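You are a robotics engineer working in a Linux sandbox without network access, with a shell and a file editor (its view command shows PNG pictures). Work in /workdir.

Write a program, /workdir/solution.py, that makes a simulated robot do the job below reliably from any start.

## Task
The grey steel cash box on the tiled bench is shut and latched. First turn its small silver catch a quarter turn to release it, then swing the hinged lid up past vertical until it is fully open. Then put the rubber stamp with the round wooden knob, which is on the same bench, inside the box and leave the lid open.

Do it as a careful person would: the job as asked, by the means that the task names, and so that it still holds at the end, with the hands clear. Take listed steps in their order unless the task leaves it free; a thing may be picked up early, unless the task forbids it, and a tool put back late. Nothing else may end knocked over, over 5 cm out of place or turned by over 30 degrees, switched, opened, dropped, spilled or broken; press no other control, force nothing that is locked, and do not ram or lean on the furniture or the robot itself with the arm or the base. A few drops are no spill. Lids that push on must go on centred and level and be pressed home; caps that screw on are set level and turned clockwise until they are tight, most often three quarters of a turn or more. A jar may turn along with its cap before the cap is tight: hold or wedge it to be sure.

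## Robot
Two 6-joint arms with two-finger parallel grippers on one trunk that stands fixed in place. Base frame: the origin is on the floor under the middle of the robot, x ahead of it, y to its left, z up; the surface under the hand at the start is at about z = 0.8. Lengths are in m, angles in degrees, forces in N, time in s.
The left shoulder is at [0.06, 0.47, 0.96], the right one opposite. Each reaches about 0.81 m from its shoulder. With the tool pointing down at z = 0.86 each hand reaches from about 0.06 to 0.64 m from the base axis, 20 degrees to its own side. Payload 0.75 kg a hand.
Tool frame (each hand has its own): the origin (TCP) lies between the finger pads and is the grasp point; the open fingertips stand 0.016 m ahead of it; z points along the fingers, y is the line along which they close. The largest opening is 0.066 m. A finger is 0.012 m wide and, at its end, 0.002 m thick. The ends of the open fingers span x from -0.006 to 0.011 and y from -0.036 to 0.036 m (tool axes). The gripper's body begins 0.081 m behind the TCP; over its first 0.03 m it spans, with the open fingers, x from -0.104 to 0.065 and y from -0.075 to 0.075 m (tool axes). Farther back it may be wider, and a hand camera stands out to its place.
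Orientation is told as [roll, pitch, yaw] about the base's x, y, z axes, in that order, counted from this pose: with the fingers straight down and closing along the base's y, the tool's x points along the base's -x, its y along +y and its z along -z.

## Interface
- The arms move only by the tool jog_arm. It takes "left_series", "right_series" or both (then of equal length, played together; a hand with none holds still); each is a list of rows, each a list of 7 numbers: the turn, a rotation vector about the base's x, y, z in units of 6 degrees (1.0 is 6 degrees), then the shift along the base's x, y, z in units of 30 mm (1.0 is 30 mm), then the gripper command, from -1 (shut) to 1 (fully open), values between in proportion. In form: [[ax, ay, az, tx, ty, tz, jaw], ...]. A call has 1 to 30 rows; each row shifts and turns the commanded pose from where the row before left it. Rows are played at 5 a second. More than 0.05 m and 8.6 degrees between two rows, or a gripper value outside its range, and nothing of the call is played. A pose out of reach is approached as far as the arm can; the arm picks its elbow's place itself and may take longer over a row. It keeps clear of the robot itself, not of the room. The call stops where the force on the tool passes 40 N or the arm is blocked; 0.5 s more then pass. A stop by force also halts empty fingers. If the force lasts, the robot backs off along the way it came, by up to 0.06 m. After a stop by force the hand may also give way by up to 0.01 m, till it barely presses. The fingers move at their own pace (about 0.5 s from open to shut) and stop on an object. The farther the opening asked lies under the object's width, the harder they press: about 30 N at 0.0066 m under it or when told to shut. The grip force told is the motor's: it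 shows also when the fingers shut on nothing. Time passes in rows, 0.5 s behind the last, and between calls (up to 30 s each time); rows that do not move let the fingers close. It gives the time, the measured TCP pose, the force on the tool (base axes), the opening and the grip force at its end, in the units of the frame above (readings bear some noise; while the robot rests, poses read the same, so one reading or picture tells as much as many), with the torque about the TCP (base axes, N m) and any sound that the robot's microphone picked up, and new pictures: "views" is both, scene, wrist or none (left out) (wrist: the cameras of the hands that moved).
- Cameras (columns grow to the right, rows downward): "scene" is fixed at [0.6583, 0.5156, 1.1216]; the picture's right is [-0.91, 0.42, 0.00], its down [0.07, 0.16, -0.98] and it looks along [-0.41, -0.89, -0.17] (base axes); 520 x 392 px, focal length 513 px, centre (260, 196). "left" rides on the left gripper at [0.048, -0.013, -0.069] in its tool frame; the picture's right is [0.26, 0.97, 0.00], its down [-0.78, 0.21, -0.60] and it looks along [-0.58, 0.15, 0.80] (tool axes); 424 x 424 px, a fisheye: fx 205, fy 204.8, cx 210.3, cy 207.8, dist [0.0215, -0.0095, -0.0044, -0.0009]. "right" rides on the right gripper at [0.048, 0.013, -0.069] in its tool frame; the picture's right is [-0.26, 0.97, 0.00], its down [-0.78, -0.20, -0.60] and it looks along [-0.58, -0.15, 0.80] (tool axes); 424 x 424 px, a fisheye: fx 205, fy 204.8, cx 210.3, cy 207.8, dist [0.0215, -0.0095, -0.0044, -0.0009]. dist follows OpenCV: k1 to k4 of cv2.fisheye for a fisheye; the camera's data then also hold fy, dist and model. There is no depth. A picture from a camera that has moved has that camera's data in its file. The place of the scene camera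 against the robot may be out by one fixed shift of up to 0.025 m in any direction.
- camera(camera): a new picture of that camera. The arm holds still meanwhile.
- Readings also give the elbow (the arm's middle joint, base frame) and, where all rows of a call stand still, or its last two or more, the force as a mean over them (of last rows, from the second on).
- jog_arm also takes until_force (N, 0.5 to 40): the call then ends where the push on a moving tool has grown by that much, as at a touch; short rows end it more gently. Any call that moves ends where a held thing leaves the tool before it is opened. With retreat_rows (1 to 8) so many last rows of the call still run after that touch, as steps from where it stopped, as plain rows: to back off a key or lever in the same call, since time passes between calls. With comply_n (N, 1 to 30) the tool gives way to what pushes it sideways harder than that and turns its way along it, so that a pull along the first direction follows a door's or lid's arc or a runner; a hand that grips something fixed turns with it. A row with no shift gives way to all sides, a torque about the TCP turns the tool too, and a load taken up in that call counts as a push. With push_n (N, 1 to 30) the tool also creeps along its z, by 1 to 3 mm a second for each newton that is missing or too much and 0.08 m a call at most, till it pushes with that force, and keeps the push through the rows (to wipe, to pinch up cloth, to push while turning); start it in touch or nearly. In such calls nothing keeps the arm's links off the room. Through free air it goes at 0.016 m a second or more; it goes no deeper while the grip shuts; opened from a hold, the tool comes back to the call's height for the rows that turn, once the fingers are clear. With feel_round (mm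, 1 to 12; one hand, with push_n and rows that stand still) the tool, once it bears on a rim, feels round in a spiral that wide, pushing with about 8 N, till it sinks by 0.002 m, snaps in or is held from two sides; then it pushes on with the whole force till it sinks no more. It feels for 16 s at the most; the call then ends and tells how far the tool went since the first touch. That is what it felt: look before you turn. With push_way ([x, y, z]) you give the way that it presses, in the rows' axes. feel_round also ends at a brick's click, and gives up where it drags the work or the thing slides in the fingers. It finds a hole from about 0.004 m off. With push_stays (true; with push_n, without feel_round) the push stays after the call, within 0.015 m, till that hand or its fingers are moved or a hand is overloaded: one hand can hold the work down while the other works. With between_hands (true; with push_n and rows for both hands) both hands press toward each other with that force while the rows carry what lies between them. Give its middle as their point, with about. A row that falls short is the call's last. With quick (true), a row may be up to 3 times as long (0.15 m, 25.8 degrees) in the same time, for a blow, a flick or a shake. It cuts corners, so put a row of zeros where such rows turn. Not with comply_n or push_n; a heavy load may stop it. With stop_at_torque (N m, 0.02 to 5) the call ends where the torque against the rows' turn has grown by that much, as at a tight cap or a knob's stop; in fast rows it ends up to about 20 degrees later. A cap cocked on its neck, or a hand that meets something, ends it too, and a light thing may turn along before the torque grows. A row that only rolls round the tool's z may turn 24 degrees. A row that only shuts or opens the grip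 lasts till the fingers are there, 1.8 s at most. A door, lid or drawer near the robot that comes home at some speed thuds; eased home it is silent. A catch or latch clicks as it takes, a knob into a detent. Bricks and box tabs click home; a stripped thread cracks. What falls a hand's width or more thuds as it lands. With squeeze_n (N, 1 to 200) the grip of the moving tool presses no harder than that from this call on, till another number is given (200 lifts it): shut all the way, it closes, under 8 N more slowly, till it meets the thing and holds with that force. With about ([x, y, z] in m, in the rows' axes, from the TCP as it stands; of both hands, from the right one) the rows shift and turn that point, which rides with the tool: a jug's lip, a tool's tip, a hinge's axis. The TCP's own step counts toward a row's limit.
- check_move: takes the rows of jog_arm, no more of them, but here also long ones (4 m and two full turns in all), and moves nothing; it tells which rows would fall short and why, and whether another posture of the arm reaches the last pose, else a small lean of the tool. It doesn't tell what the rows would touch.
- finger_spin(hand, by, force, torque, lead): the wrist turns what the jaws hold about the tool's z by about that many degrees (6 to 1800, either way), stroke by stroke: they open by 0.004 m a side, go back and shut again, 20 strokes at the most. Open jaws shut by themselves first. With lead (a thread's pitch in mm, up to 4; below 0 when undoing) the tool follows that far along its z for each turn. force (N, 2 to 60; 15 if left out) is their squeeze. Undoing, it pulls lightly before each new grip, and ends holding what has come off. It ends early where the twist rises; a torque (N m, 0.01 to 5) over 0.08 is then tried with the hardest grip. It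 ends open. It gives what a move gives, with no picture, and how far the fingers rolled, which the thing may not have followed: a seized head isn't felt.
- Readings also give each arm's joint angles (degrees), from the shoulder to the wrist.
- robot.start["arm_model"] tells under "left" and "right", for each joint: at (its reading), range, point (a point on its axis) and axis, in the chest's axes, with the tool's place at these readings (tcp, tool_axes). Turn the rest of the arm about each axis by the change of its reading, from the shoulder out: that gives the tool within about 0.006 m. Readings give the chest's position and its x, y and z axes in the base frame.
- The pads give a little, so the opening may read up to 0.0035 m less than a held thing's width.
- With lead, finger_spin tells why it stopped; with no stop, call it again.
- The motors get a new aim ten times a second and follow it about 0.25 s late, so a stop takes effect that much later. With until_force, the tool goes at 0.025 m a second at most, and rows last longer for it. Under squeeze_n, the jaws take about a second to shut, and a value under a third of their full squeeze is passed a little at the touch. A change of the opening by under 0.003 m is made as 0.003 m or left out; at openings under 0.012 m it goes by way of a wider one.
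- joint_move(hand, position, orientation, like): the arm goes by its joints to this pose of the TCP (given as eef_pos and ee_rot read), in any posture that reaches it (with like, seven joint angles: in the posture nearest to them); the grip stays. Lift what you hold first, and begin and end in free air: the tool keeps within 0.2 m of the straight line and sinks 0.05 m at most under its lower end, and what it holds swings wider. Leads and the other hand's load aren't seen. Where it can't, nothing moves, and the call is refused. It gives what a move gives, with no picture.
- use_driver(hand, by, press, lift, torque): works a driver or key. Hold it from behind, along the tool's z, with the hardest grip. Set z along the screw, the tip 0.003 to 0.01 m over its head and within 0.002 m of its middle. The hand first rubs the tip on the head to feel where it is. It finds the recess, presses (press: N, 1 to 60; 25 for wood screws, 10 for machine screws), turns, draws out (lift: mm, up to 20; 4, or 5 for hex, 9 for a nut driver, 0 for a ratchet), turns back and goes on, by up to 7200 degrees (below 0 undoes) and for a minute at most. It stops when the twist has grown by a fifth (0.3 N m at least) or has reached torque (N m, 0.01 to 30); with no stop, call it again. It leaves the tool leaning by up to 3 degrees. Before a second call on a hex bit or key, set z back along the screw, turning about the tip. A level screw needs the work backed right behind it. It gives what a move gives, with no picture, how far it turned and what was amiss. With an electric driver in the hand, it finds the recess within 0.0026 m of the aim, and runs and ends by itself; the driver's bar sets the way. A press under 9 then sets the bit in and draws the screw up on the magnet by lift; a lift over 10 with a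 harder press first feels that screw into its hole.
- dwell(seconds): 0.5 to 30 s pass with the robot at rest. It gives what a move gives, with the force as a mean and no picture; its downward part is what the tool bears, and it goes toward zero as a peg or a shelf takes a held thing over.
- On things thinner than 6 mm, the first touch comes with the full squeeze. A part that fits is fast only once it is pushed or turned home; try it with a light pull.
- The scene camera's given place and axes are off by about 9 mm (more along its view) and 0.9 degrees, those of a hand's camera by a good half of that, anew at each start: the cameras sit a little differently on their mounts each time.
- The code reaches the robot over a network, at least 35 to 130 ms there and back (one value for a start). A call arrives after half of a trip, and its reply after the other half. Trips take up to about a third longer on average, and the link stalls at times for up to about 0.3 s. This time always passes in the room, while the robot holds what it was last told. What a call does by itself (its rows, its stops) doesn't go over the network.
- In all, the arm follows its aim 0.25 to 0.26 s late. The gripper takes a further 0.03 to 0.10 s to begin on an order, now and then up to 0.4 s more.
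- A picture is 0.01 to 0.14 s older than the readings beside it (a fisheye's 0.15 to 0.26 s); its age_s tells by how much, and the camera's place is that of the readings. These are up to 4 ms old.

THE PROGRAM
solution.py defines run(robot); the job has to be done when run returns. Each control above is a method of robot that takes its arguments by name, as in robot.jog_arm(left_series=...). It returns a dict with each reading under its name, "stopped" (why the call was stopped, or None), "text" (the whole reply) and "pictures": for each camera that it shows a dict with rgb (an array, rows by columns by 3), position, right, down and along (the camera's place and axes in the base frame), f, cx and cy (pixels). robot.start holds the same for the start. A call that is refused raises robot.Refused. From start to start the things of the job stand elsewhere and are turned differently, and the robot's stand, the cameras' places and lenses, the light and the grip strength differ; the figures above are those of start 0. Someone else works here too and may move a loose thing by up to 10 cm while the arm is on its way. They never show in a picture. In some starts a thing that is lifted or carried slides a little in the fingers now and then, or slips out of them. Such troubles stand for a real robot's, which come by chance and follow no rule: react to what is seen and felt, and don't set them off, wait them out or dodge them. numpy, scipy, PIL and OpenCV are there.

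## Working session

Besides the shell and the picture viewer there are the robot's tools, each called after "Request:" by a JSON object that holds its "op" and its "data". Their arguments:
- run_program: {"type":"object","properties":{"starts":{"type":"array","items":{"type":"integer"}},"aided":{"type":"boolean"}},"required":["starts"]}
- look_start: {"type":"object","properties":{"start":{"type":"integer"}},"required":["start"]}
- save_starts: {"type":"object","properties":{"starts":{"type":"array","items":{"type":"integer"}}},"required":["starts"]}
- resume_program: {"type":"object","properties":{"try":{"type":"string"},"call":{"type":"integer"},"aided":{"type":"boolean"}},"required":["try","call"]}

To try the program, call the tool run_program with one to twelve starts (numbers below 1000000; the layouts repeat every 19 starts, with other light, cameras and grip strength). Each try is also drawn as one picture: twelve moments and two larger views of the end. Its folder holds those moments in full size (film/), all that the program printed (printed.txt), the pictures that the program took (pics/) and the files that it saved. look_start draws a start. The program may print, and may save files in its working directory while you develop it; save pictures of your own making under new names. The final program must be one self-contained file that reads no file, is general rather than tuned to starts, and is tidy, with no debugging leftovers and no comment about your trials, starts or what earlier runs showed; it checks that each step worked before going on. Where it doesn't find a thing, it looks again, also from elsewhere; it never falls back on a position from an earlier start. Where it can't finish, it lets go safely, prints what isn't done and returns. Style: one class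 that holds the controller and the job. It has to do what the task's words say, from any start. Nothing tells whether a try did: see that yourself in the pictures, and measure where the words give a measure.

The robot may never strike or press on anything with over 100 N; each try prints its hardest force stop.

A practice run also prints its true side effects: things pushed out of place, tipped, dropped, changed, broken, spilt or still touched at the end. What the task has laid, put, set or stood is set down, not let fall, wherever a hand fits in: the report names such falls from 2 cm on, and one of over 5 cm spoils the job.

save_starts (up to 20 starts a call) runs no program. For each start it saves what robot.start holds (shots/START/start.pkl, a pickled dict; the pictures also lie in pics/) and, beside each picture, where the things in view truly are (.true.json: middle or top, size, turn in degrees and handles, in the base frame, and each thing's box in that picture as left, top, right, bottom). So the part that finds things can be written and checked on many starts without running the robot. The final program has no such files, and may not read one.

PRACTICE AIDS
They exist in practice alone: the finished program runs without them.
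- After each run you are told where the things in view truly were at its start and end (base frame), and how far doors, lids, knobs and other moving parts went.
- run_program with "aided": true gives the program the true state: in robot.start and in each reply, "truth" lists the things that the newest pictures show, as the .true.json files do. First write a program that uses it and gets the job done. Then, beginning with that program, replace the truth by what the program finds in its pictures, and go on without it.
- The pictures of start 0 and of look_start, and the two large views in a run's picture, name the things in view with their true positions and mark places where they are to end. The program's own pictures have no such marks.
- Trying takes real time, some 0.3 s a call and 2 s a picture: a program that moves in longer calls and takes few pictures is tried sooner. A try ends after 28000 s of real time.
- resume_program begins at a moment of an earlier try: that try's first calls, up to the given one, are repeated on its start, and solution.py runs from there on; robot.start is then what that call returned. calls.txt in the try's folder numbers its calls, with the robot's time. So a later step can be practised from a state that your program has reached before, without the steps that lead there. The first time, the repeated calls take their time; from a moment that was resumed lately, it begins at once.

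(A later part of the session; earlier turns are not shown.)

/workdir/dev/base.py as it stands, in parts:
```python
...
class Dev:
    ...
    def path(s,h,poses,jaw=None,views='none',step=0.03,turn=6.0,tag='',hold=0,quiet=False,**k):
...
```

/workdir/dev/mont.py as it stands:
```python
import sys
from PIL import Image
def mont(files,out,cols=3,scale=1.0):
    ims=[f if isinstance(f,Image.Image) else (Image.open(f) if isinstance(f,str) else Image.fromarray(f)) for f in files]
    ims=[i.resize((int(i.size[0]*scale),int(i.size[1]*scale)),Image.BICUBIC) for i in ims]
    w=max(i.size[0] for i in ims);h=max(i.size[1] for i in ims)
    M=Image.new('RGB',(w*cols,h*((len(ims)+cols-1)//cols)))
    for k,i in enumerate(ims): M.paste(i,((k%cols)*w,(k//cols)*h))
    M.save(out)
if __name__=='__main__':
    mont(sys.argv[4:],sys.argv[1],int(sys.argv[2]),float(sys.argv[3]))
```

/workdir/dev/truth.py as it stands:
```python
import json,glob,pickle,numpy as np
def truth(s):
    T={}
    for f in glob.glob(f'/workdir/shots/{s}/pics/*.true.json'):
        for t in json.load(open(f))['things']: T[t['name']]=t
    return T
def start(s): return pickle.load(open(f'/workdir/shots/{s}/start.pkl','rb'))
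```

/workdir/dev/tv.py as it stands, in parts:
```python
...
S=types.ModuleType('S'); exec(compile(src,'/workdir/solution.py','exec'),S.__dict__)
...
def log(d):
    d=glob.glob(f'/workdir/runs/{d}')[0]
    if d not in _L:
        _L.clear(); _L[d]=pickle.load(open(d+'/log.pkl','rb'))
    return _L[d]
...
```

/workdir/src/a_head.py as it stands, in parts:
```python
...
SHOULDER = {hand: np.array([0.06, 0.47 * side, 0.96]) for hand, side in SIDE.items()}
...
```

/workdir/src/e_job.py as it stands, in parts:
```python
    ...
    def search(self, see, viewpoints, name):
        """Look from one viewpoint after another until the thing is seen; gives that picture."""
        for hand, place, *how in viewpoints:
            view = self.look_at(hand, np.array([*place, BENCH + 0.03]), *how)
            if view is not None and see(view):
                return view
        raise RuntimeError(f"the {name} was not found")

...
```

View /workdir/runs/029_start216/film.png

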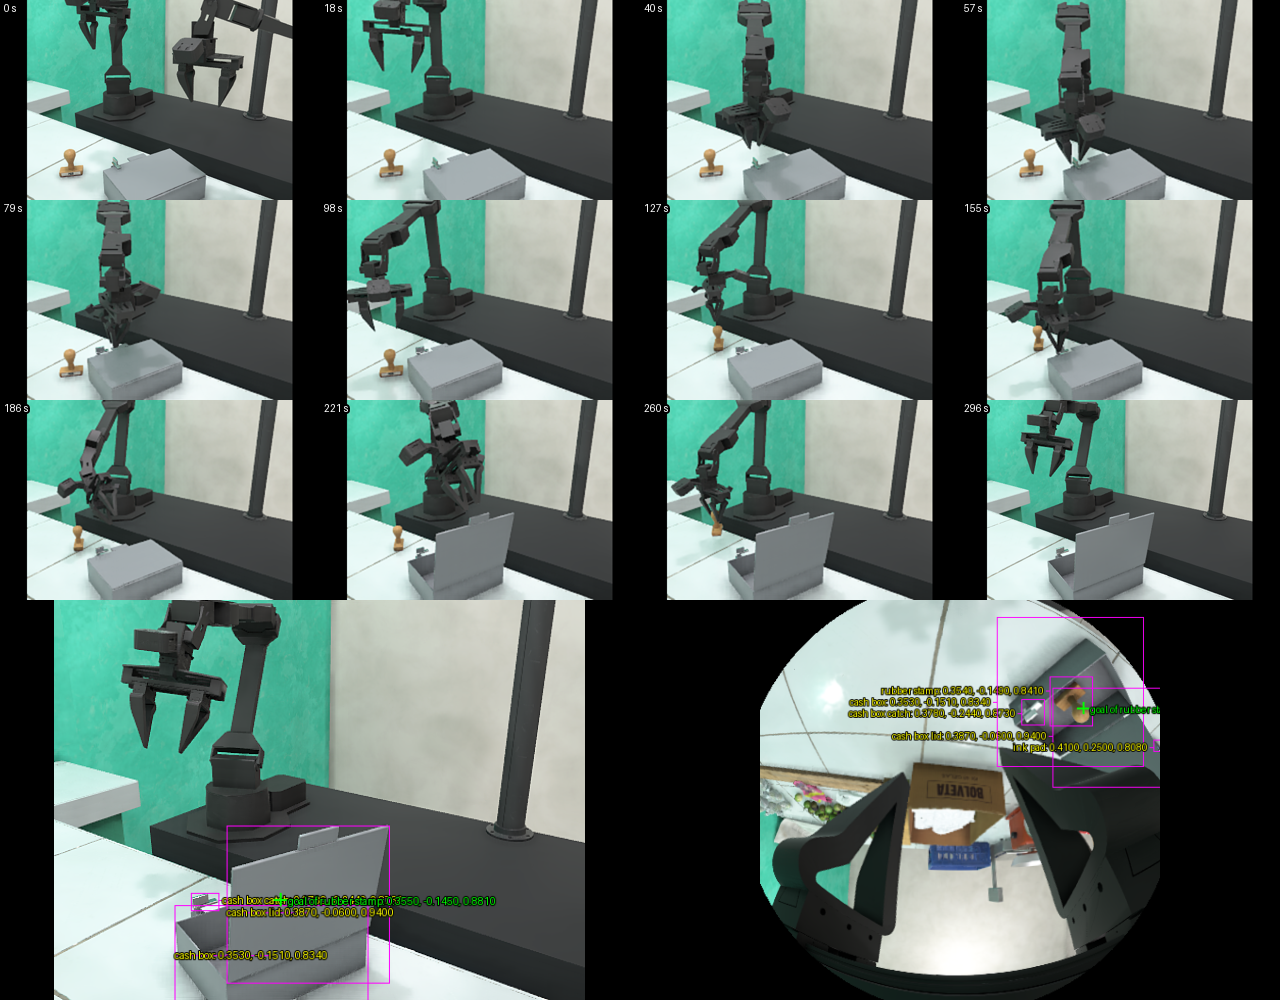

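```bash
cd /workdir && awk '/# 8 see_box/,/# 11 see_box/' runs/029_start216/out.txt | cut -c1-230; echo; grep -n -B14 -A12 'stopped' runs/029_start110/out.txt | cut -c1-260 | head -70
```

```text
  # 8 see_box True lid 0 [0.82, 0.82, 101] [370.4, -77.2] -113 err [0.3, -1.2] -1.0 arm [-1.4, -1.7, -0.7] [-2.1, -3.1, 5.8] 0.0
    56.7 r 3  [400.0, -172.9, 891.5] F [2.3, 2.6, 6.5] -0.02 gap 0.0242 0.0 c/l [-0.0, -0.0] [0.368, -0.081, 0.834] -112.0 0 st [0.426, -0.316, 0.839] 0  
   settle [0.1, -0.3, -0.2] [0.0, -0.1, 0.2]
    58.4 r 4  [400.0, -173.0, 891.3] F [1.7, 2.7, 7.6] 0.02 gap 0.0035 32.5 c/l [0.1, -0.0] [0.368, -0.081, 0.834] -112.0 0 st [0.426, -0.316, 0.839] 0  
    61.0 r 10 15 [400.3, -173.0, 891.1] F [0.3, 0.8, 18.3] 0.04 gap 0.0035 32.9 c/l [0.1, -0.0] [0.368, -0.081, 0.834] -112.0 0 st [0.426, -0.316, 0.839] 0  
    66.4 r 24 15 [395.0, -174.4, 888.5] F [-7.8, -5.3, 19.2] -0.61 gap 0.0047 33.3 c/l [90.0, -0.0] [0.37, -0.08, 0.834] -111.0 0 st [0.426, -0.316, 0.839] 0  
    70.1 r 15 1 [394.7, -174.8, 888.7] F [-5.1, -4.2, 5.3] -0.51 gap 0.0051 33.3 c/l [90.0, -0.0] [0.37, -0.08, 0.834] -111.0 0 st [0.426, -0.316, 0.839] 0  
    71.7 r 4  [395.2, -176.7, 888.9] F [1.4, 2.4, 12.6] -0.05 gap 0.0156 0.0 c/l [80.9, -0.0] [0.37, -0.08, 0.834] -111.0 0 st [0.426, -0.316, 0.839] 0  
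    73.6 r 6  [395.3, -170.6, 940.1] F [0.9, -0.2, -8.5] 0.1 gap 0.016 0.1 c/l [80.9, -0.0] [0.37, -0.08, 0.834] -111.0 0 st [0.426, -0.316, 0.839] 0  
   settle [1.4, 1.5, 1.4] [-0.1, 0.0, -0.0]
    75.2 r 4  [395.2, -170.2, 942.0] F [7.6, 4.9, -3.5] 0.01 gap 0.0519 0.0 c/l [80.9, -0.0] [0.37, -0.08, 0.834] -111.0 0 st [0.426, -0.316, 0.839] 0  
    76.0 r 1  [395.3, -170.1, 942.2] F [6.5, 4.9, -2.8] 0.06 gap 0.0519 0.2 c/l [80.9, -0.0] [0.37, -0.08, 0.834] -111.0 0 st [0.426, -0.316, 0.839] 0  
  # 9 see_box True lid 0 [0.83, 0.83, 109] [370.7, -77.5] -112 err [-1.0, -2.9] -1.1 arm [-1.4, -1.6, -0.5] [-2.2, -2.5, 5.5] 0.0
  # 9 measure catch 81 true 80.9
make_room
turn_catch
plan_catch
 -> {'hand': 'right', 'aim': [0.0, 0.0, -1.0], 'flip': 1} 0.1
    78.9 r 4  [396.2, -173.8, 939.1] F [14.4, 12.3, -1.0] 0.12 gap 0.0242 0.3 c/l [80.9, -0.0] [0.351, -0.155, 0.834] -111.0 0 st [0.426, -0.316, 0.839] 0  
    79.9 r 2  [395.7, -174.8, 941.5] F [-0.3, 0.9, -8.2] -0.03 gap 0.0242 0.1 c/l [80.9, -0.0] [0.351, -0.155, 0.834] -111.0 0 st [0.426, -0.316, 0.839] 0  
   settle [-0.7, -0.4, -0.0] [-0.4, 0.1, 0.1]
    80.8 r 1  [395.9, -174.7, 942.0] F [0.0, 1.3, -7.2] -0.03 gap 0.0242 0.0 c/l [80.9, -0.0] [0.351, -0.155, 0.834] -111.0 0 st [0.426, -0.316, 0.839] 0  
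  # 10 see_box True lid 0 [0.81, 0.81, 77] [350.7, -151.3] -112 err [-2.0, -1.7] -1.5 arm [-1.3, -1.6, -0.3] [-2.5, -2.7, 5.4] 0.0
    83.0 r 2  [396.2, -174.7, 942.6] F [1.7, 1.6, -6.8] -0.02 gap 0.0242 0.1 c/l [80.9, -0.0] [0.351, -0.155, 0.834] -111.0 0 st [0.426, -0.316, 0.839] 0  
   settle [0.3, 0.0, 0.6] [0.1, -0.1, -0.1]
find_box right
    87.7 r 20  [305.4, -225.1, 1129.0] F [9.9, 8.4, 6.3] 0.09 gap 0.0242 0.1 c/l [80.9, -0.0] [0.351, -0.155, 0.834] -111.0 0 st [0.426, -0.316, 0.839] 0  
    88.5 r 1  [305.0, -224.9, 1128.9] F [9.9, 7.3, 6.9] 0.05 gap 0.0242 0.0 c/l [80.9, -0.0] [0.351, -0.155, 0.834] -111.0 0 st [0.426, -0.316, 0.839] 0  
  # 11 see_box True lid 0 [0.87, 0.88, 149] [350.5, -151.0] -113 err [-2.2, -1.4] -1.9 arm [-1.1, -1.6, -0.1] [-3.1, -4.0, 3.5] 0.0

195-    218.9 r 1  [307.9, -428.3, 927.8] F [-0.3, 1.2, 7.2] 0.0 gap 0.0522 0.1 c/l [90.0, 100.0] [0.36, -0.158, 0.834] 110.0 0 st [0.309, -0.418, 0.839] 0  
196-  # 31 see_stamp True [307.1, -428.6, 836.8] 0 0.94 err [-1.9, -10.6, -2.2]
197-    220.3 r 3  [308.8, -426.7, 904.9] F [1.7, 1.4, 7.5] 0.05 gap 0.0522 0.0 c/l [90.0, 100.0] [0.36, -0.158, 0.834] 110.0 0 st [0.309, -0.418, 0.839] 0  
198-   settle [-0.2, -0.1, -0.8] [-0.4, -0.0, -0.1]
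199-    221.1 r 1  [308.5, -426.7, 904.6] F [2.4, -0.5, 6.0] 0.08 gap 0.0522 0.1 c/l [90.0, 100.0] [0.36, -0.158, 0.834] 110.0 0 st [0.309, -0.418, 0.839] 0  
200-  # 32 see_stamp True [308.0, -425.9, 837.6] 0 0.95 err [-1.0, -7.9, -1.4]
201-    222.7 r 4  [308.7, -423.7, 861.8] F [2.1, -1.2, 7.9] 0.11 gap 0.0522 0.1 c/l [90.0, 100.0] [0.36, -0.158, 0.834] 110.0 0 st [0.309, -0.418, 0.839] 0  
202-   settle [-1.0, 0.2, 0.3] [0.2, -0.1, -0.6]
203-    224.4 r 4  [308.7, -423.7, 861.5] F [1.6, -0.8, 10.1] -0.05 gap 0.0283 33.3 c/l [90.0, 100.0] [0.36, -0.158, 0.834] 110.0 0 st [0.307, -0.421, 0.84] 3  
204-    226.0 r 5  [308.2, -422.2, 916.1] F [1.6, -1.1, -11.2] -0.01 gap 0.0283 33.4 c/l [90.0, 100.0] [0.36, -0.158, 0.834] 110.0 0 st [0.307, -0.417, 0.894] 3  
205-    226.8 r 1  [308.4, -422.1, 916.4] F [0.3, -0.4, -10.8] -0.01 gap 0.0283 33.1 c/l [90.0, 100.0] [0.36, -0.158, 0.834] 110.0 0 st [0.307, -0.417, 0.894] 3  
206-  # 33 held 0.97 [-0.4, 0.2, 1.3] tilt 1.9
207-carry_stamp right
208-    228.7 l 4  [309.0, 378.1, 1053.8] F [-0.3, -0.8, 5.9] 0.03 gap 0.0659 0.1 c/l [90.0, 100.0] [0.36, -0.158, 0.834] 110.0 0 st [0.308, -0.417, 0.895] 3  
209:    235.8 r 30  [128.2, -452.4, 1004.9] F [-9.6, -3.0, 2.3] -0.04 gap 0.0272 32.7 c/l [90.0, 100.0] [0.36, -0.158, 0.834] 110.0 0 st [0.13, -0.444, 0.986] 10 stopped in row 30 (right hand): the force on the tool passed its limit at 40 N (the readings are f
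210-    236.6 r 1  [128.6, -451.6, 1005.1] F [-8.7, -4.5, 2.6] 0.01 gap 0.027 33.4 c/l [90.0, 100.0] [0.36, -0.158, 0.834] 110.0 0 st [0.131, -0.443, 0.986] 10  ['the right upper arm leant on something, up to 12 N', 'hardest press of base, trunk or arm so far:
211-  # 34 see_box True lid 100 [0.75, 0.75, 26] [366.1, -166.6] 112 err [4.0, -3.7] 1.5 arm [0.8, 3.2, -0.9] [3.8, -2.6, 1.7] 0.0
212-    244.5 r 30  [251.5, -276.5, 1024.5] F [-9.2, -9.4, -6.9] -0.04 gap 0.027 33.0 c/l [90.0, 100.0] [0.36, -0.158, 0.834] 110.0 0 st [0.246, -0.27, 1.006] 3  ['the right upper arm leant on something, up to 10 N', 'hardest press of base, trunk or arm so far
213-    248.7 r 18  [365.0, -168.4, 946.7] F [-13.4, -11.9, -2.2] -0.08 gap 0.027 33.3 c/l [90.0, 100.0] [0.36, -0.158, 0.834] 110.0 0 st [0.362, -0.165, 0.927] 5  ['hardest press of base, trunk or arm so far: 32 N']
214-    250.0 r 3  [363.3, -165.5, 962.0] F [-0.5, -0.1, -9.5] 0.02 gap 0.027 32.5 c/l [90.0, 100.0] [0.36, -0.158, 0.834] 110.0 0 st [0.36, -0.161, 0.943] 5  ['hardest press of base, trunk or arm so far: 32 N']
215-   settle [-0.7, -0.4, 1.8] [0.0, 0.3, -0.5]
216-    250.8 r 1  [363.4, -165.4, 962.5] F [0.5, 0.8, -9.8] 0.06 gap 0.027 33.2 c/l [90.0, 100.0] [0.36, -0.158, 0.834] 110.0 0 st [0.36, -0.161, 0.944] 5  ['hardest press of base, trunk or arm so far: 32 N']
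217-  # 35 held 0.94 [-2.6, -0.8, -1.1] tilt 7.5
218-  # 35 see_box True lid 100 [0.75, 0.77, 85] [363.1, -167.8] 112 err [1.0, -4.9] 1.2 arm [2.0, 2.0, 3.4] [2.2, 3.8, -0.1] 0.0
219-    253.6 r 3  [361.9, -165.9, 957.0] F [14.3, 14.2, 1.1] -0.03 gap 0.027 33.3 c/l [90.0, 100.0] [0.36, -0.158, 0.834] 110.0 0 st [0.36, -0.162, 0.938] 12  ['hardest press of base, trunk or arm so far: 32 N']
220-   settle [2.1, -0.8, 1.1] [0.2, -0.6, 0.3]
221-    254.4 r 1  [361.8, -165.9, 957.0] F [12.8, 12.8, 1.1] 0.0 gap 0.027 33.4 c/l [90.0, 100.0] [0.36, -0.158, 0.834] 110.0 0 st [0.36, -0.162, 0.938] 12  ['hardest press of base, trunk or arm so far: 32 N']
```

```bash
cd /workdir && cat runs/029_start110/printed.txt | tail; grep -n "235.8\|244.5" runs/029_start110/out.txt | cut -c1-700; ls runs/029_start110/film; grep -l "leant" runs/*/out.txt; python - <<'EOF'
import sys; sys.path.insert(0,'dev')
from tv import *
L=log('029_start110'); r=L[34]; print(r['text']); 
import cv2
cv2.imwrite('pics/a.png', r['pictures']['right']['rgb'][...,::-1])
EOF
```

```text
48:    52.4 r 5  [334.6, -235.8, 861.1] F [0.7, 2.1, 5.8] -0.1 gap 0.052 0.1 c/l [-0.0, -0.0] [0.357, -0.069, 0.834] 115.0 0 st [0.33, -0.235, 0.839] 0  
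209:    235.8 r 30  [128.2, -452.4, 1004.9] F [-9.6, -3.0, 2.3] -0.04 gap 0.0272 32.7 c/l [90.0, 100.0] [0.36, -0.158, 0.834] 110.0 0 st [0.13, -0.444, 0.986] 10 stopped in row 30 (right hand): the force on the tool passed its limit at 40 N (the readings are from after the stop); the commanded pose is now the measured one ['the right upper arm leant on something, up to 32 N', 'hardest press of base, trunk or arm so far: 32 N']
212:    244.5 r 30  [251.5, -276.5, 1024.5] F [-9.2, -9.4, -6.9] -0.04 gap 0.027 33.0 c/l [90.0, 100.0] [0.36, -0.158, 0.834] 110.0 0 st [0.246, -0.27, 1.006] 3  ['the right upper arm leant on something, up to 10 N', 'hardest press of base, trunk or arm so far: 32 N']
00_0s.png
01_18s.png
02_40s.png
03_64s.png
04_81s.png
05_99s.png
06_115s.png
07_144s.png
08_171s.png
09_206s.png
10_249s.png
11_292s.png
runs/029_start110/out.txt
time_s: 236.6
left_eef_pos: [0.3086, 0.3787, 1.0524]
left_ee_rot: [-0.3, -23.2, -20.3]
left_contact_force: [2.1, 2.3, -1.6]
left_mean force: [0.79, 2.28, -1.77]
left_ft_torque: [-0.12, -0.17, -0.01]
left_finger_gap: 0.0659
left_grip_force: 0.1
left_joint angles: [19.8, -33.0, 0.0, 124.5, 0.5, 65.3, -0.7]
left_elbow: [-0.0471, 0.509, 1.244]
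right_eef_pos: [0.1286, -0.4516, 1.0051]
right_ee_rot: [-1.2, -10.5, 21.5]
right_contact_force: [-8.7, -4.5, 2.6]
right_mean force: [-8.46, -4.3, 3.06]
right_ft_torque: [0.06, 0.53, 0.01]
right_finger_gap: 0.027
right_grip_force: 33.4
right_joint angles: [15.2, -68.1, 0.0, 143.7, -0.1, 93.8, -6.2]
right_elbow: [-0.187, -0.537, 1.1271]
right joints allow a turn about the tool's z of: [180.0, -170.0]
the right upper arm leant on something, up to 12 N
chest position: [-0.0001, -0.0001, 0.96]
chest axes: [[1.0, 0.0, 0.0], [0.0, 1.0, 0.0], [0.0, 0.0, 1.0]]
hardest press of base, trunk or arm so far: 32 N
stops so far: 1, the hardest at 40 N
```

View /workdir/runs/029_start110/film.png

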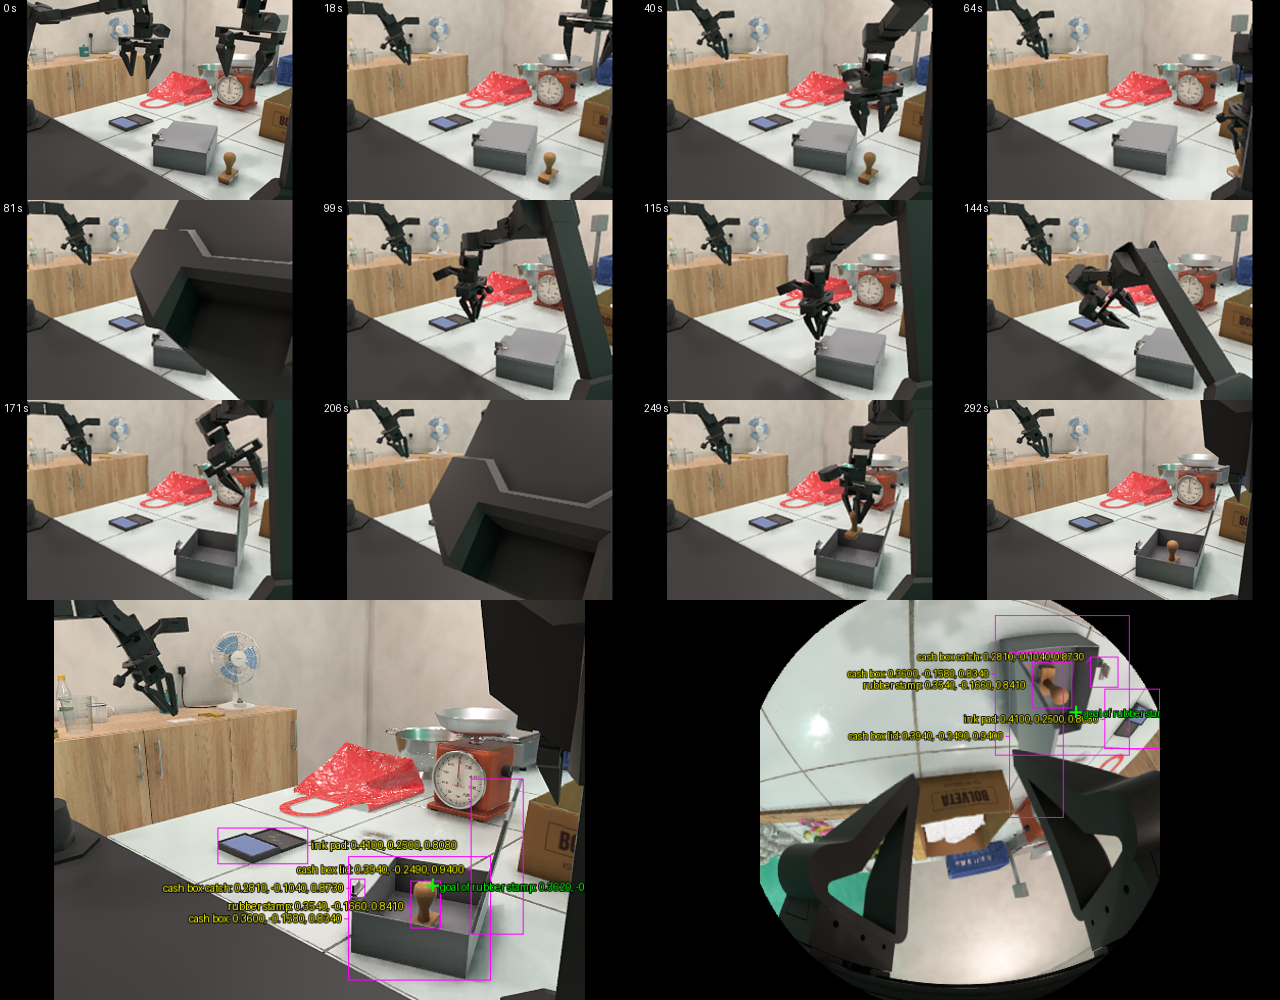

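```bash
cd /workdir && python - <<'EOF'
import sys,glob,re; sys.path.insert(0,'dev')
from tv import *
out=[]
for d in sorted(glob.glob('runs/02[2-9]*')):
    try: L=pickle.load(open(d+'/log.pkl','rb'))
    except Exception: continue
    sh=min(r[h+'_joint angles'][1] for r in L for h in S.SIDE)
    best=9
    for l in open(d+'/out.txt'):
        m=re.search(r'^\s+([\d.]+) ([lr]) (\d+) .*?\[([-\d.]+), ([-\d.]+), ([-\d.]+)\] F',l)
        if m:
            p=np.array([float(m[i]) for i in (4,5,6)])/1000; best=min(best,np.linalg.norm(p-S.SHOULDER['left' if m[2]=='l' else 'right']))
    out.append((d[5:],sh,round(best,3)))
print(len(out)); print(sorted(out,key=lambda o:o[1])[:12]); print(sorted(out,key=lambda o:o[2])[:12])
EOF
for s in 027_start201 027_start208 027_start209 028_start218; do echo $s; ls runs/$s; grep -n -i "stop" runs/$s/calls.txt | cut -c1-250 | head -5; done; head -c 900 runs/027_start201/calls.txt
```

```text
39
[('029_start110', -68.1, np.float64(0.084)), ('029_start53', -47.3, np.float64(0.219)), ('029_start216', -43.8, np.float64(0.223)), ('024_start110', -37.7, np.float64(0.279)), ('026_start110', -37.7, np.float64(0.28)), ('024_start106', -37.6, np.float64(0.278)), ('024_start111', -37.6, np.float64(0.279)), ('025_start110', -37.6, np.float64(0.279)), ('025_start34', -37.6, np.float64(0.279)), ('026_start2', -37.6, np.float64(0.278)), ('026_start53', -37.6, np.float64(0.279)), ('022_start30', -37.5, np.float64(0.279))]
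[('029_start110', -68.1, np.float64(0.084)), ('029_start53', -47.3, np.float64(0.219)), ('029_start216', -43.8, np.float64(0.223)), ('022_start27', -37.4, np.float64(0.275)), ('025_start39', -36.9, np.float64(0.276)), ('023_start31', -37.5, np.float64(0.277)), ('024_start107', -37.4, np.float64(0.277)), ('026_start4', -37.5, np.float64(0.277)), ('022_start29', -36.9, np.float64(0.278)), ('023_start20', -37.5, np.float64(0.278)), ('024_start103', -37.3, np.float64(0.278)), ('024_start105', -37.1, np.float64(0.278))]
027_start201
calls.txt
film
film.png
pics
printed.txt
solution.py
027_start208
calls.txt
film
film.png
pics
printed.txt
solution.py
027_start209
calls.txt
film
film.png
pics
printed.txt
solution.py
028_start218
calls.txt
film
film.png
pics
printed.txt
solution.py
1 1.8 s jog_arm
2 2.5 s jog_arm
3 4.2 s jog_arm
4 5.0 s jog_arm
5 11.4 s jog_arm
6 14.5 s jog_arm
7 15.3 s jog_arm
8 20.1 s jog_arm
9 24.3 s jog_arm
10 25.0 s jog_arm
11 30.8 s jog_arm
12 37.4 s jog_arm
13 40.1 s jog_arm
14 41.5 s jog_arm
15 42.3 s jog_arm
16 43.4 s jog_arm
17 44.3 s jog_arm
18 45.6 s jog_arm
19 46.6 s jog_arm
20 47.4 s jog_arm
21 48.5 s jog_arm
22 49.3 s jog_arm
23 50.6 s jog_arm
24 51.6 s jog_arm
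25 52.6 s jog_arm
26 53.5 s jog_arm
27 55.5 s jog_arm
28 58.1 s jog_arm
29 63.5 s jog_arm
30 67.1 s jog_arm
31 68.5 s jog_arm
32 70.0 s jog_arm
33 71.4 s jog_arm
34 73.0 s jog_arm
35 73.8 s jog_arm
36 82.5 s jog_arm
37 84.8 s jog_arm
38 86.0 s jog_arm
39 92.6 s jog_arm
40 95.6 s jog_arm
41 96.7 s jog_arm
42 97.7 s jog_arm
43 98.5 s jog_arm
44 99.6 s jog_arm
45 100.4 s jog_arm
46 101.7 s jog_arm
47 102.5 s jog_arm
48 103.8 s jog_arm
49 104.6 s jog_arm
50 105.7 s jog_arm
51 106.
```

```bash
cd /workdir && for s in 027_start201 027_start208 027_start209 028_start218; do echo $s; awk '{printf "%s:%.1f ", $1, $2-p; p=$2}' runs/$s/calls.txt; echo; ls runs/$s/pics | tr '\n' ' '; echo; cat runs/$s/printed.txt; done; grep -h "stopped" runs/02[0-6]*/out.txt | cut -c1-150
```

```text
027_start201
1:1.8 2:0.7 3:1.7 4:0.8 5:6.4 6:3.1 7:0.8 8:4.8 9:4.2 10:0.7 11:5.8 12:6.6 13:2.7 14:1.4 15:0.8 16:1.1 17:0.9 18:1.3 19:1.0 20:0.8 21:1.1 22:0.8 23:1.3 24:1.0 25:1.0 26:0.9 27:2.0 28:2.6 29:5.4 30:3.6 31:1.4 32:1.5 33:1.4 34:1.6 35:0.8 36:8.7 37:2.3 38:1.2 39:6.6 40:3.0 41:1.1 42:1.0 43:0.8 44:1.1 45:0.8 46:1.3 47:0.8 48:1.3 49:0.8 50:1.1 51:0.8 52:1.3 53:0.8 54:1.4 55:2.9 56:0.8 57:7.1 58:2.7 59:1.6 60:1.0 61:6.6 62:1.6 63:5.8 64:0.8 65:7.3 66:6.6 67:3.2 68:0.8 69:8.9 70:3.5 71:1.4 72:6.6 73:0.8 74:0.9 75:1.0 76:0.8 77:1.2 78:0.8 79:1.4 80:0.8 81:1.3 82:0.8 83:1.7 84:1.6 85:1.8 86:0.8 87:7.3 88:1.4 89:1.7 90:0.8 91:2.6 92:0.8 93:2.5 94:0.8 95:2.8 96:1.0 97:0.9 98:1.4 99:2.2 100:1.2 101:1.2 102:1.0 103:2.4 104:1.9 105:3.9 106:1.1 107:0.8 108:7.3 
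000_left.json 000_left.png 000_right.json 000_right.png 000_scene.json 000_scene.png 002_left.json 002_left.png 004_right.json 004_right.png 009_right.json 009_right.png 013_left.json 013_left.png 020_right.json 020_right.png 023_right.json 023_right.png 026_right.json 026_right.png 029_right.json 029_right.png 045_right.json 045_right.png 056_left.json 056_left.png 058_left.json 058_left.png 060_left.json 060_left.png 063_left.json 063_left.png 065_left.json 065_left.png 067_left.json 067_left.png 071_left.json 071_left.png 082_right.json 082_right.png 088_left.json 088_left.png 098_right.json 098_right.png 100_right.json 100_right.png 102_right.json 102_right.png 104_right.json 104_right.png 109_right.json 109_right.png 114_right.json 114_right.png 116_right.json 116_right.png 118_right.json 118_right.png 122_right.json 122_right.png 123_right.json 123_right.png 133_right.json 133_right.png 
027_start208
1:1.7 2:0.8 3:1.6 4:0.8 5:6.0 6:4.2 7:0.8 8:4.7 9:4.2 10:0.7 11:7.1 12:1.5 13:0.9 14:0.8 15:2.3 16:0.8 17:2.0 18:0.8 19:1.3 20:0.9 21:1.0 22:1.6 23:2.5 24:5.0 25:2.5 26:1.6 27:3.5 28:1.4 29:1.6 30:1.1 31:1.6 32:0.7 33:4.6 34:0.9 35:1.1 36:0.7 37:1.2 38:1.0 39:0.7 40:1.5 41:1.0 42:0.7 43:1.4 44:0.7 45:1.3 46:0.8 47:1.3 48:0.7 49:1.3 50:1.0 51:0.9 52:2.8 53:0.7 54:7.2 55:2.7 56:1.8 57:6.6 58:1.3 59:1.2 60:6.5 61:0.8 62:1.3 63:0.8 64:9.2 65:0.8 66:6.6 67:0.7 68:8.6 69:1.2 70:4.7 71:1.0 72:1.0 73:0.7 74:1.4 75:0.8 76:1.3 77:0.7 78:1.4 79:0.8 80:1.5 81:1.5 82:1.8 83:0.8 84:5.8 85:1.0 86:1.4 87:0.9 88:1.6 89:1.9 90:3.3 91:1.6 92:0.7 93:3.2 94:0.8 95:6.9 96:6.1 97:1.0 98:1.0 99:0.7 100:1.1 101:1.0 102:0.7 103:1.5 104:0.8 105:1.3 106:0.8 107:1.7 108:1.6 109:1.7 110:0.8 111:6.9 112:1.1 113:1.0 114:0.7 115:2.6 116:0.9 117:1.4 118:2.0 119:1.2 120:0.9 121:2.4 122:2.0 123:6.6 124:1.9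 125:6.7 126:1.1 127:1.3 128:0.8 129:7.0 130:1.0 
000_left.json 000_left.png 000_right.json 000_right.png 000_scene.json 000_scene.png 002_left.json 002_left.png 004_right.json 004_right.png 008_right.json 008_right.png 012_left.json 012_left.png 017_left.json 017_left.png 020_left.json 020_left.png 022_left.json 022_left.png 041_left.json 041_left.png 046_left.json 046_left.png 049_left.json 049_left.png 053_left.json 053_left.png 055_left.json 055_left.png 058_left.json 058_left.png 060_left.json 060_left.png 066_left.json 066_left.png 080_right.json 080_right.png 086_left.json 086_left.png 093_right.json 093_right.png 096_right.json 096_right.png 098_right.json 098_right.png 100_right.json 100_right.png 105_right.json 105_right.png 116_right.json 116_right.png 118_right.json 118_right.png 124_left.json 124_left.png 128_left.json 128_left.png 130_left.json 130_left.png 132_left.json 132_left.png 136_left.json 136_left.png 141_left.json 141_left.png 143_left.json 143_left.png 144_left.json 144_left.png 157_right.json 157_right.png 
027_start209
1:1.8 2:0.8 3:1.7 4:0.7 5:6.6 6:3.2 7:0.8 8:4.8 9:4.0 10:0.7 11:5.7 12:1.4 13:6.6 14:3.0 15:1.2 16:0.8 17:1.1 18:1.0 19:0.8 20:1.3 21:0.8 22:1.2 23:0.8 24:2.2 25:1.0 26:1.0 27:1.6 28:2.6 29:3.1 30:2.6 31:3.2 32:3.6 33:1.8 34:1.6 35:1.0 36:2.4 37:0.8 38:4.9 39:1.0 40:0.8 41:1.2 42:0.8 43:1.3 44:0.8 45:1.3 46:0.8 47:1.5 48:0.8 49:1.4 50:0.8 51:2.2 52:2.9 53:0.9 54:7.0 55:2.8 56:1.6 57:1.2 58:6.7 59:1.8 60:1.2 61:4.8 62:0.8 63:7.0 64:4.0 65:1.0 66:0.9 67:0.8 68:1.6 69:0.8 70:1.4 71:0.7 72:1.4 73:0.8 74:1.8 75:1.6 76:1.5 77:0.8 78:7.4 79:1.2 80:0.8 81:2.7 82:0.8 83:2.3 84:1.9 85:1.1 86:1.0 87:1.6 88:2.0 89:6.6 90:2.6 91:5.2 92:1.4 93:0.8 94:5.3 
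000_left.json 000_left.png 000_right.json 000_right.png 000_scene.json 000_scene.png 002_left.json 002_left.png 004_right.json 004_right.png 009_right.json 009_right.png 013_left.json 013_left.png 021_right.json 021_right.png 025_right.json 025_right.png 027_right.json 027_right.png 030_right.json 030_right.png 048_right.json 048_right.png 053_right.json 053_right.png 055_right.json 055_right.png 057_right.json 057_right.png 060_right.json 060_right.png 062_right.json 062_right.png 064_right.json 064_right.png 069_right.json 069_right.png 081_left.json 081_left.png 087_right.json 087_right.png 090_right.json 090_right.png 092_right.json 092_right.png 094_right.json 094_right.png 099_right.json 099_right.png 103_right.json 103_right.png 105_right.json 105_right.png 106_right.json 106_right.png 118_left.json 118_left.png 
028_start218
1:1.8 2:0.8 3:1.7 4:0.7 5:6.6 6:3.4 7:0.8 8:4.9 9:4.2 10:0.8 11:5.7 12:6.7 13:2.8 14:1.4 15:0.8 16:1.2 17:1.0 18:0.7 19:1.2 20:1.0 21:0.8 22:2.2 23:0.8 24:1.4 25:0.9 26:1.6 27:2.6 28:2.5 29:2.6 30:3.9 31:3.5 32:1.6 33:1.6 34:1.2 35:1.6 36:0.8 37:8.6 38:3.8 39:6.8 40:1.4 41:1.3 42:1.0 43:0.8 44:1.9 45:0.8 46:1.3 47:1.0 48:1.3 49:0.8 50:1.3 51:1.0 52:0.8 53:1.4 54:0.8 55:1.3 56:3.0 57:0.8 58:7.0 59:2.8 60:1.8 61:3.7 62:1.1 63:0.8 64:9.0 65:6.6 66:1.0 67:1.0 68:0.7 69:1.4 70:0.8 71:1.4 72:0.8 73:1.4 74:0.8 75:1.7 76:1.6 77:1.8 78:0.8 79:7.3 80:1.4 81:1.0 82:0.8 83:2.7 84:1.0 85:0.8 86:2.5 87:1.8 88:1.2 89:1.0 90:1.6 91:1.8 92:6.6 93:2.6 94:1.4 95:5.0 96:0.8 97:6.5 
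000_left.json 000_left.png 000_right.json 000_right.png 000_scene.json 000_scene.png 002_left.json 002_left.png 004_right.json 004_right.png 009_right.json 009_right.png 013_left.json 013_left.png 020_right.json 020_right.png 024_right.json 024_right.png 027_right.json 027_right.png 030_right.json 030_right.png 047_right.json 047_right.png 056_left.json 056_left.png 059_left.json 059_left.png 061_left.json 061_left.png 063_left.json 063_left.png 067_left.json 067_left.png 069_left.json 069_left.png 073_left.json 073_left.png 081_left.json 081_left.png 088_right.json 088_right.png 090_right.json 090_right.png 092_right.json 092_right.png 094_right.json 094_right.png 099_right.json 099_right.png 104_right.json 104_right.png 107_right.json 107_right.png 108_right.json 108_right.png 120_left.json 120_left.png 
    57.4 r 24 15 [449.4, 0.2, 888.6] F [16.5, 19.3, 8.5] 0.06 gap 0.0036 33.3 c/l [] None None None st None None stopped in row 10 (right hand): the f
    244.4 r 4  [375.6, -80.8, 928.1] F [0.8, 3.3, 1.5] -0.01 gap 0.0264 32.5 c/l [] None None None st None None stopped in row 2 (right hand): the for
    246.6 r 5  [376.1, -77.7, 907.3] F [3.8, 10.3, 4.0] -0.01 gap 0.0202 30.4 c/l [] None None None st None None stopped in row 5 (right hand): the fo
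    57.3 r 24 15 [387.2, -32.0, 890.2] F [-1.7, -1.5, 0.0] 0.01 gap 0.0035 30.3 c/l [53.6, -0.0] [0.474, 0.007, 0.834] 162.0 0 st [0.407, -0.314, 0.83
```

View /workdir/runs/027_start201/film.png

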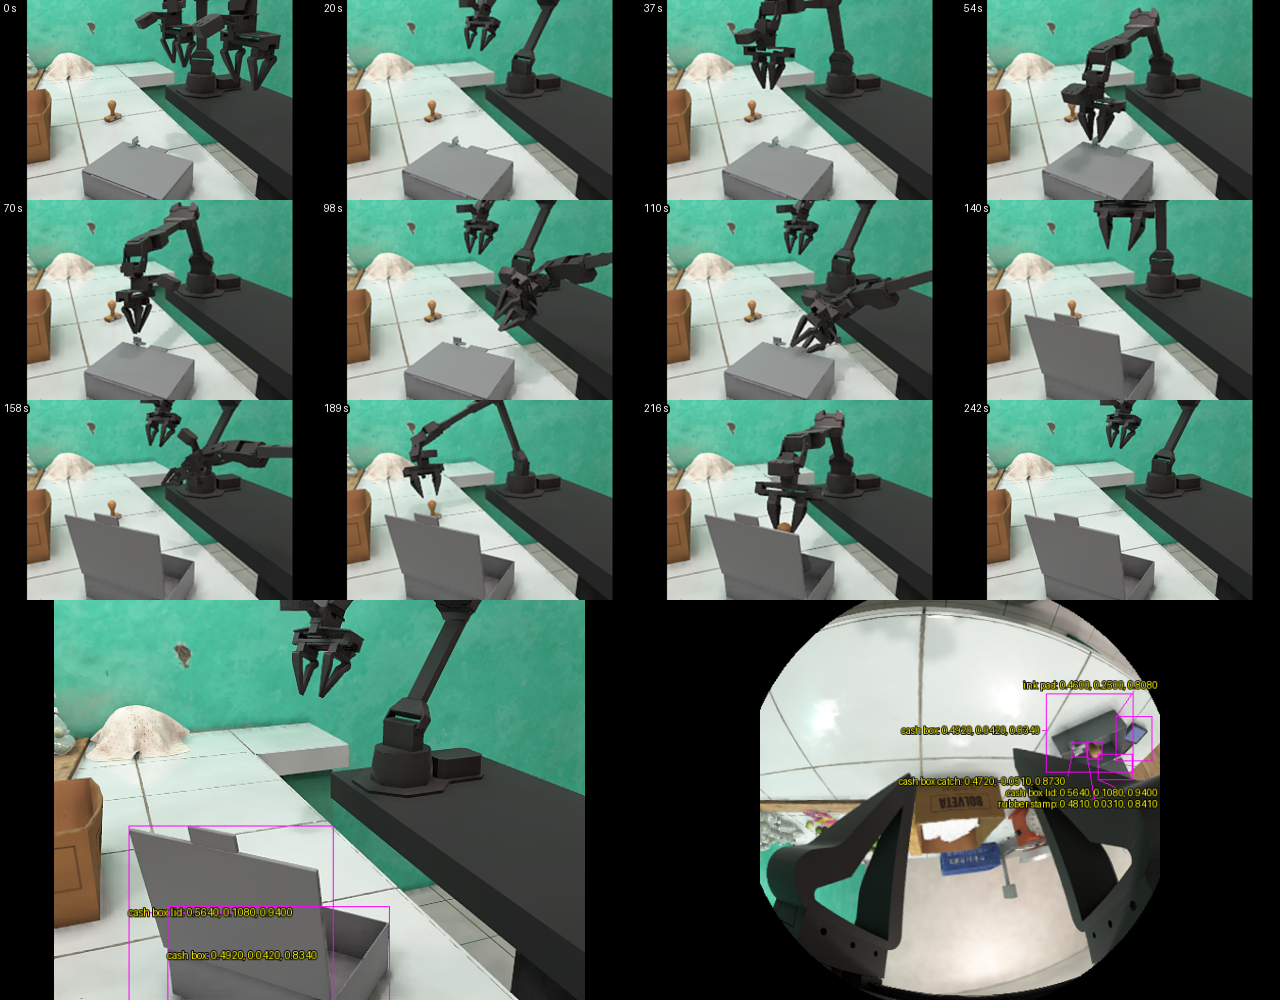

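```bash
cd /workdir && cat > solution.py <<'EOF'
def run(robot):
    print("\n".join(l for l in robot.start["text"].split("\n") if not l.startswith(("left_", "chest"))))
EOF
```

```text
(no output)
```

Request:
{"op": "resume_program", "data": {"try": "027_start201", "call": 89}}

```text
start 201: the program ran to its end; ended at 205 s after 0 calls; force stops 1, the hardest at 40 N; side effects: stamp is still touched; picture: runs/030_start201/film.png
truly, at the start (base frame, m): cash box catch middle [0.483, -0.052, 0.873], turned to -0.0 degrees (shut 0.0, open 90.0); cash box lid middle [0.499, 0.044, 0.865], turned to -0.0 degrees (shut 0.0, open 100.0); rubber stamp middle [0.475, -0.382, 0.839], turned -152.0 degrees; cash box middle [0.496, 0.042, 0.834], turned -141.0 degrees; ink pad middle [0.46, 0.25, 0.808], turned -90.0 degrees
truly, at the end (base frame, m): cash box catch middle [0.472, -0.051, 0.873], turned to 90.0 degrees (shut 0.0, open 90.0); cash box lid middle [0.564, 0.108, 0.94], turned to 100.0 degrees (shut 0.0, open 100.0); rubber stamp middle [0.483, 0.031, 0.935], turned 148.0 degrees; cash box middle [0.492, 0.042, 0.834], turned -138.0 degrees; ink pad middle [0.46, 0.25, 0.808], turned -90.0 degrees
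truly, parts that move: cash box catch turns from 0 (shut) to 90 (open) degrees: -0 at the start, -0 to 90 on the way, 90 at the end; cash box lid turns from 0 (shut) to 100 (open) degrees: -0 at the start, -0 to 100 on the way, 100 at the end; scale needle turns from -60 (shut) to 410 (open) degrees: -0 at the start, -0 to -0 on the way, -0 at the end; dial scale cradle slides from -2 (shut) to 16 (open) mm: -0 at the start, -0 to -0 on the way, -0 at the end; zero screw turns from -150 (shut) to 150 (open) degrees: 0 at the start, 0 to 0 on the way, 0 at the end
time_s: 205.3
right_eef_pos: [0.4831, 0.0356, 0.9578]
right_ee_rot: [-3.9, -27.4, 42.5]
right_contact_force: [-15.1, -21.2, -7.0]
right_ft_torque: [0.34, -0.2, 0.07]
right_finger_gap: 0.0279
right_grip_force: 33.5
right_joint angles: [52.6, 52.0, 0.0, 30.9, -9.0, 70.9, 12.0]
right_elbow: [0.2259, -0.253, 1.0979]
right joints allow a turn about the tool's z of: [160.0, -180.0]
stops so far: 1, the hardest at 40 N
stopped in row 6 (right hand): the force on the tool passed its limit at 40 N (the readings are from after the stop); the commanded pose is now the measured one
```

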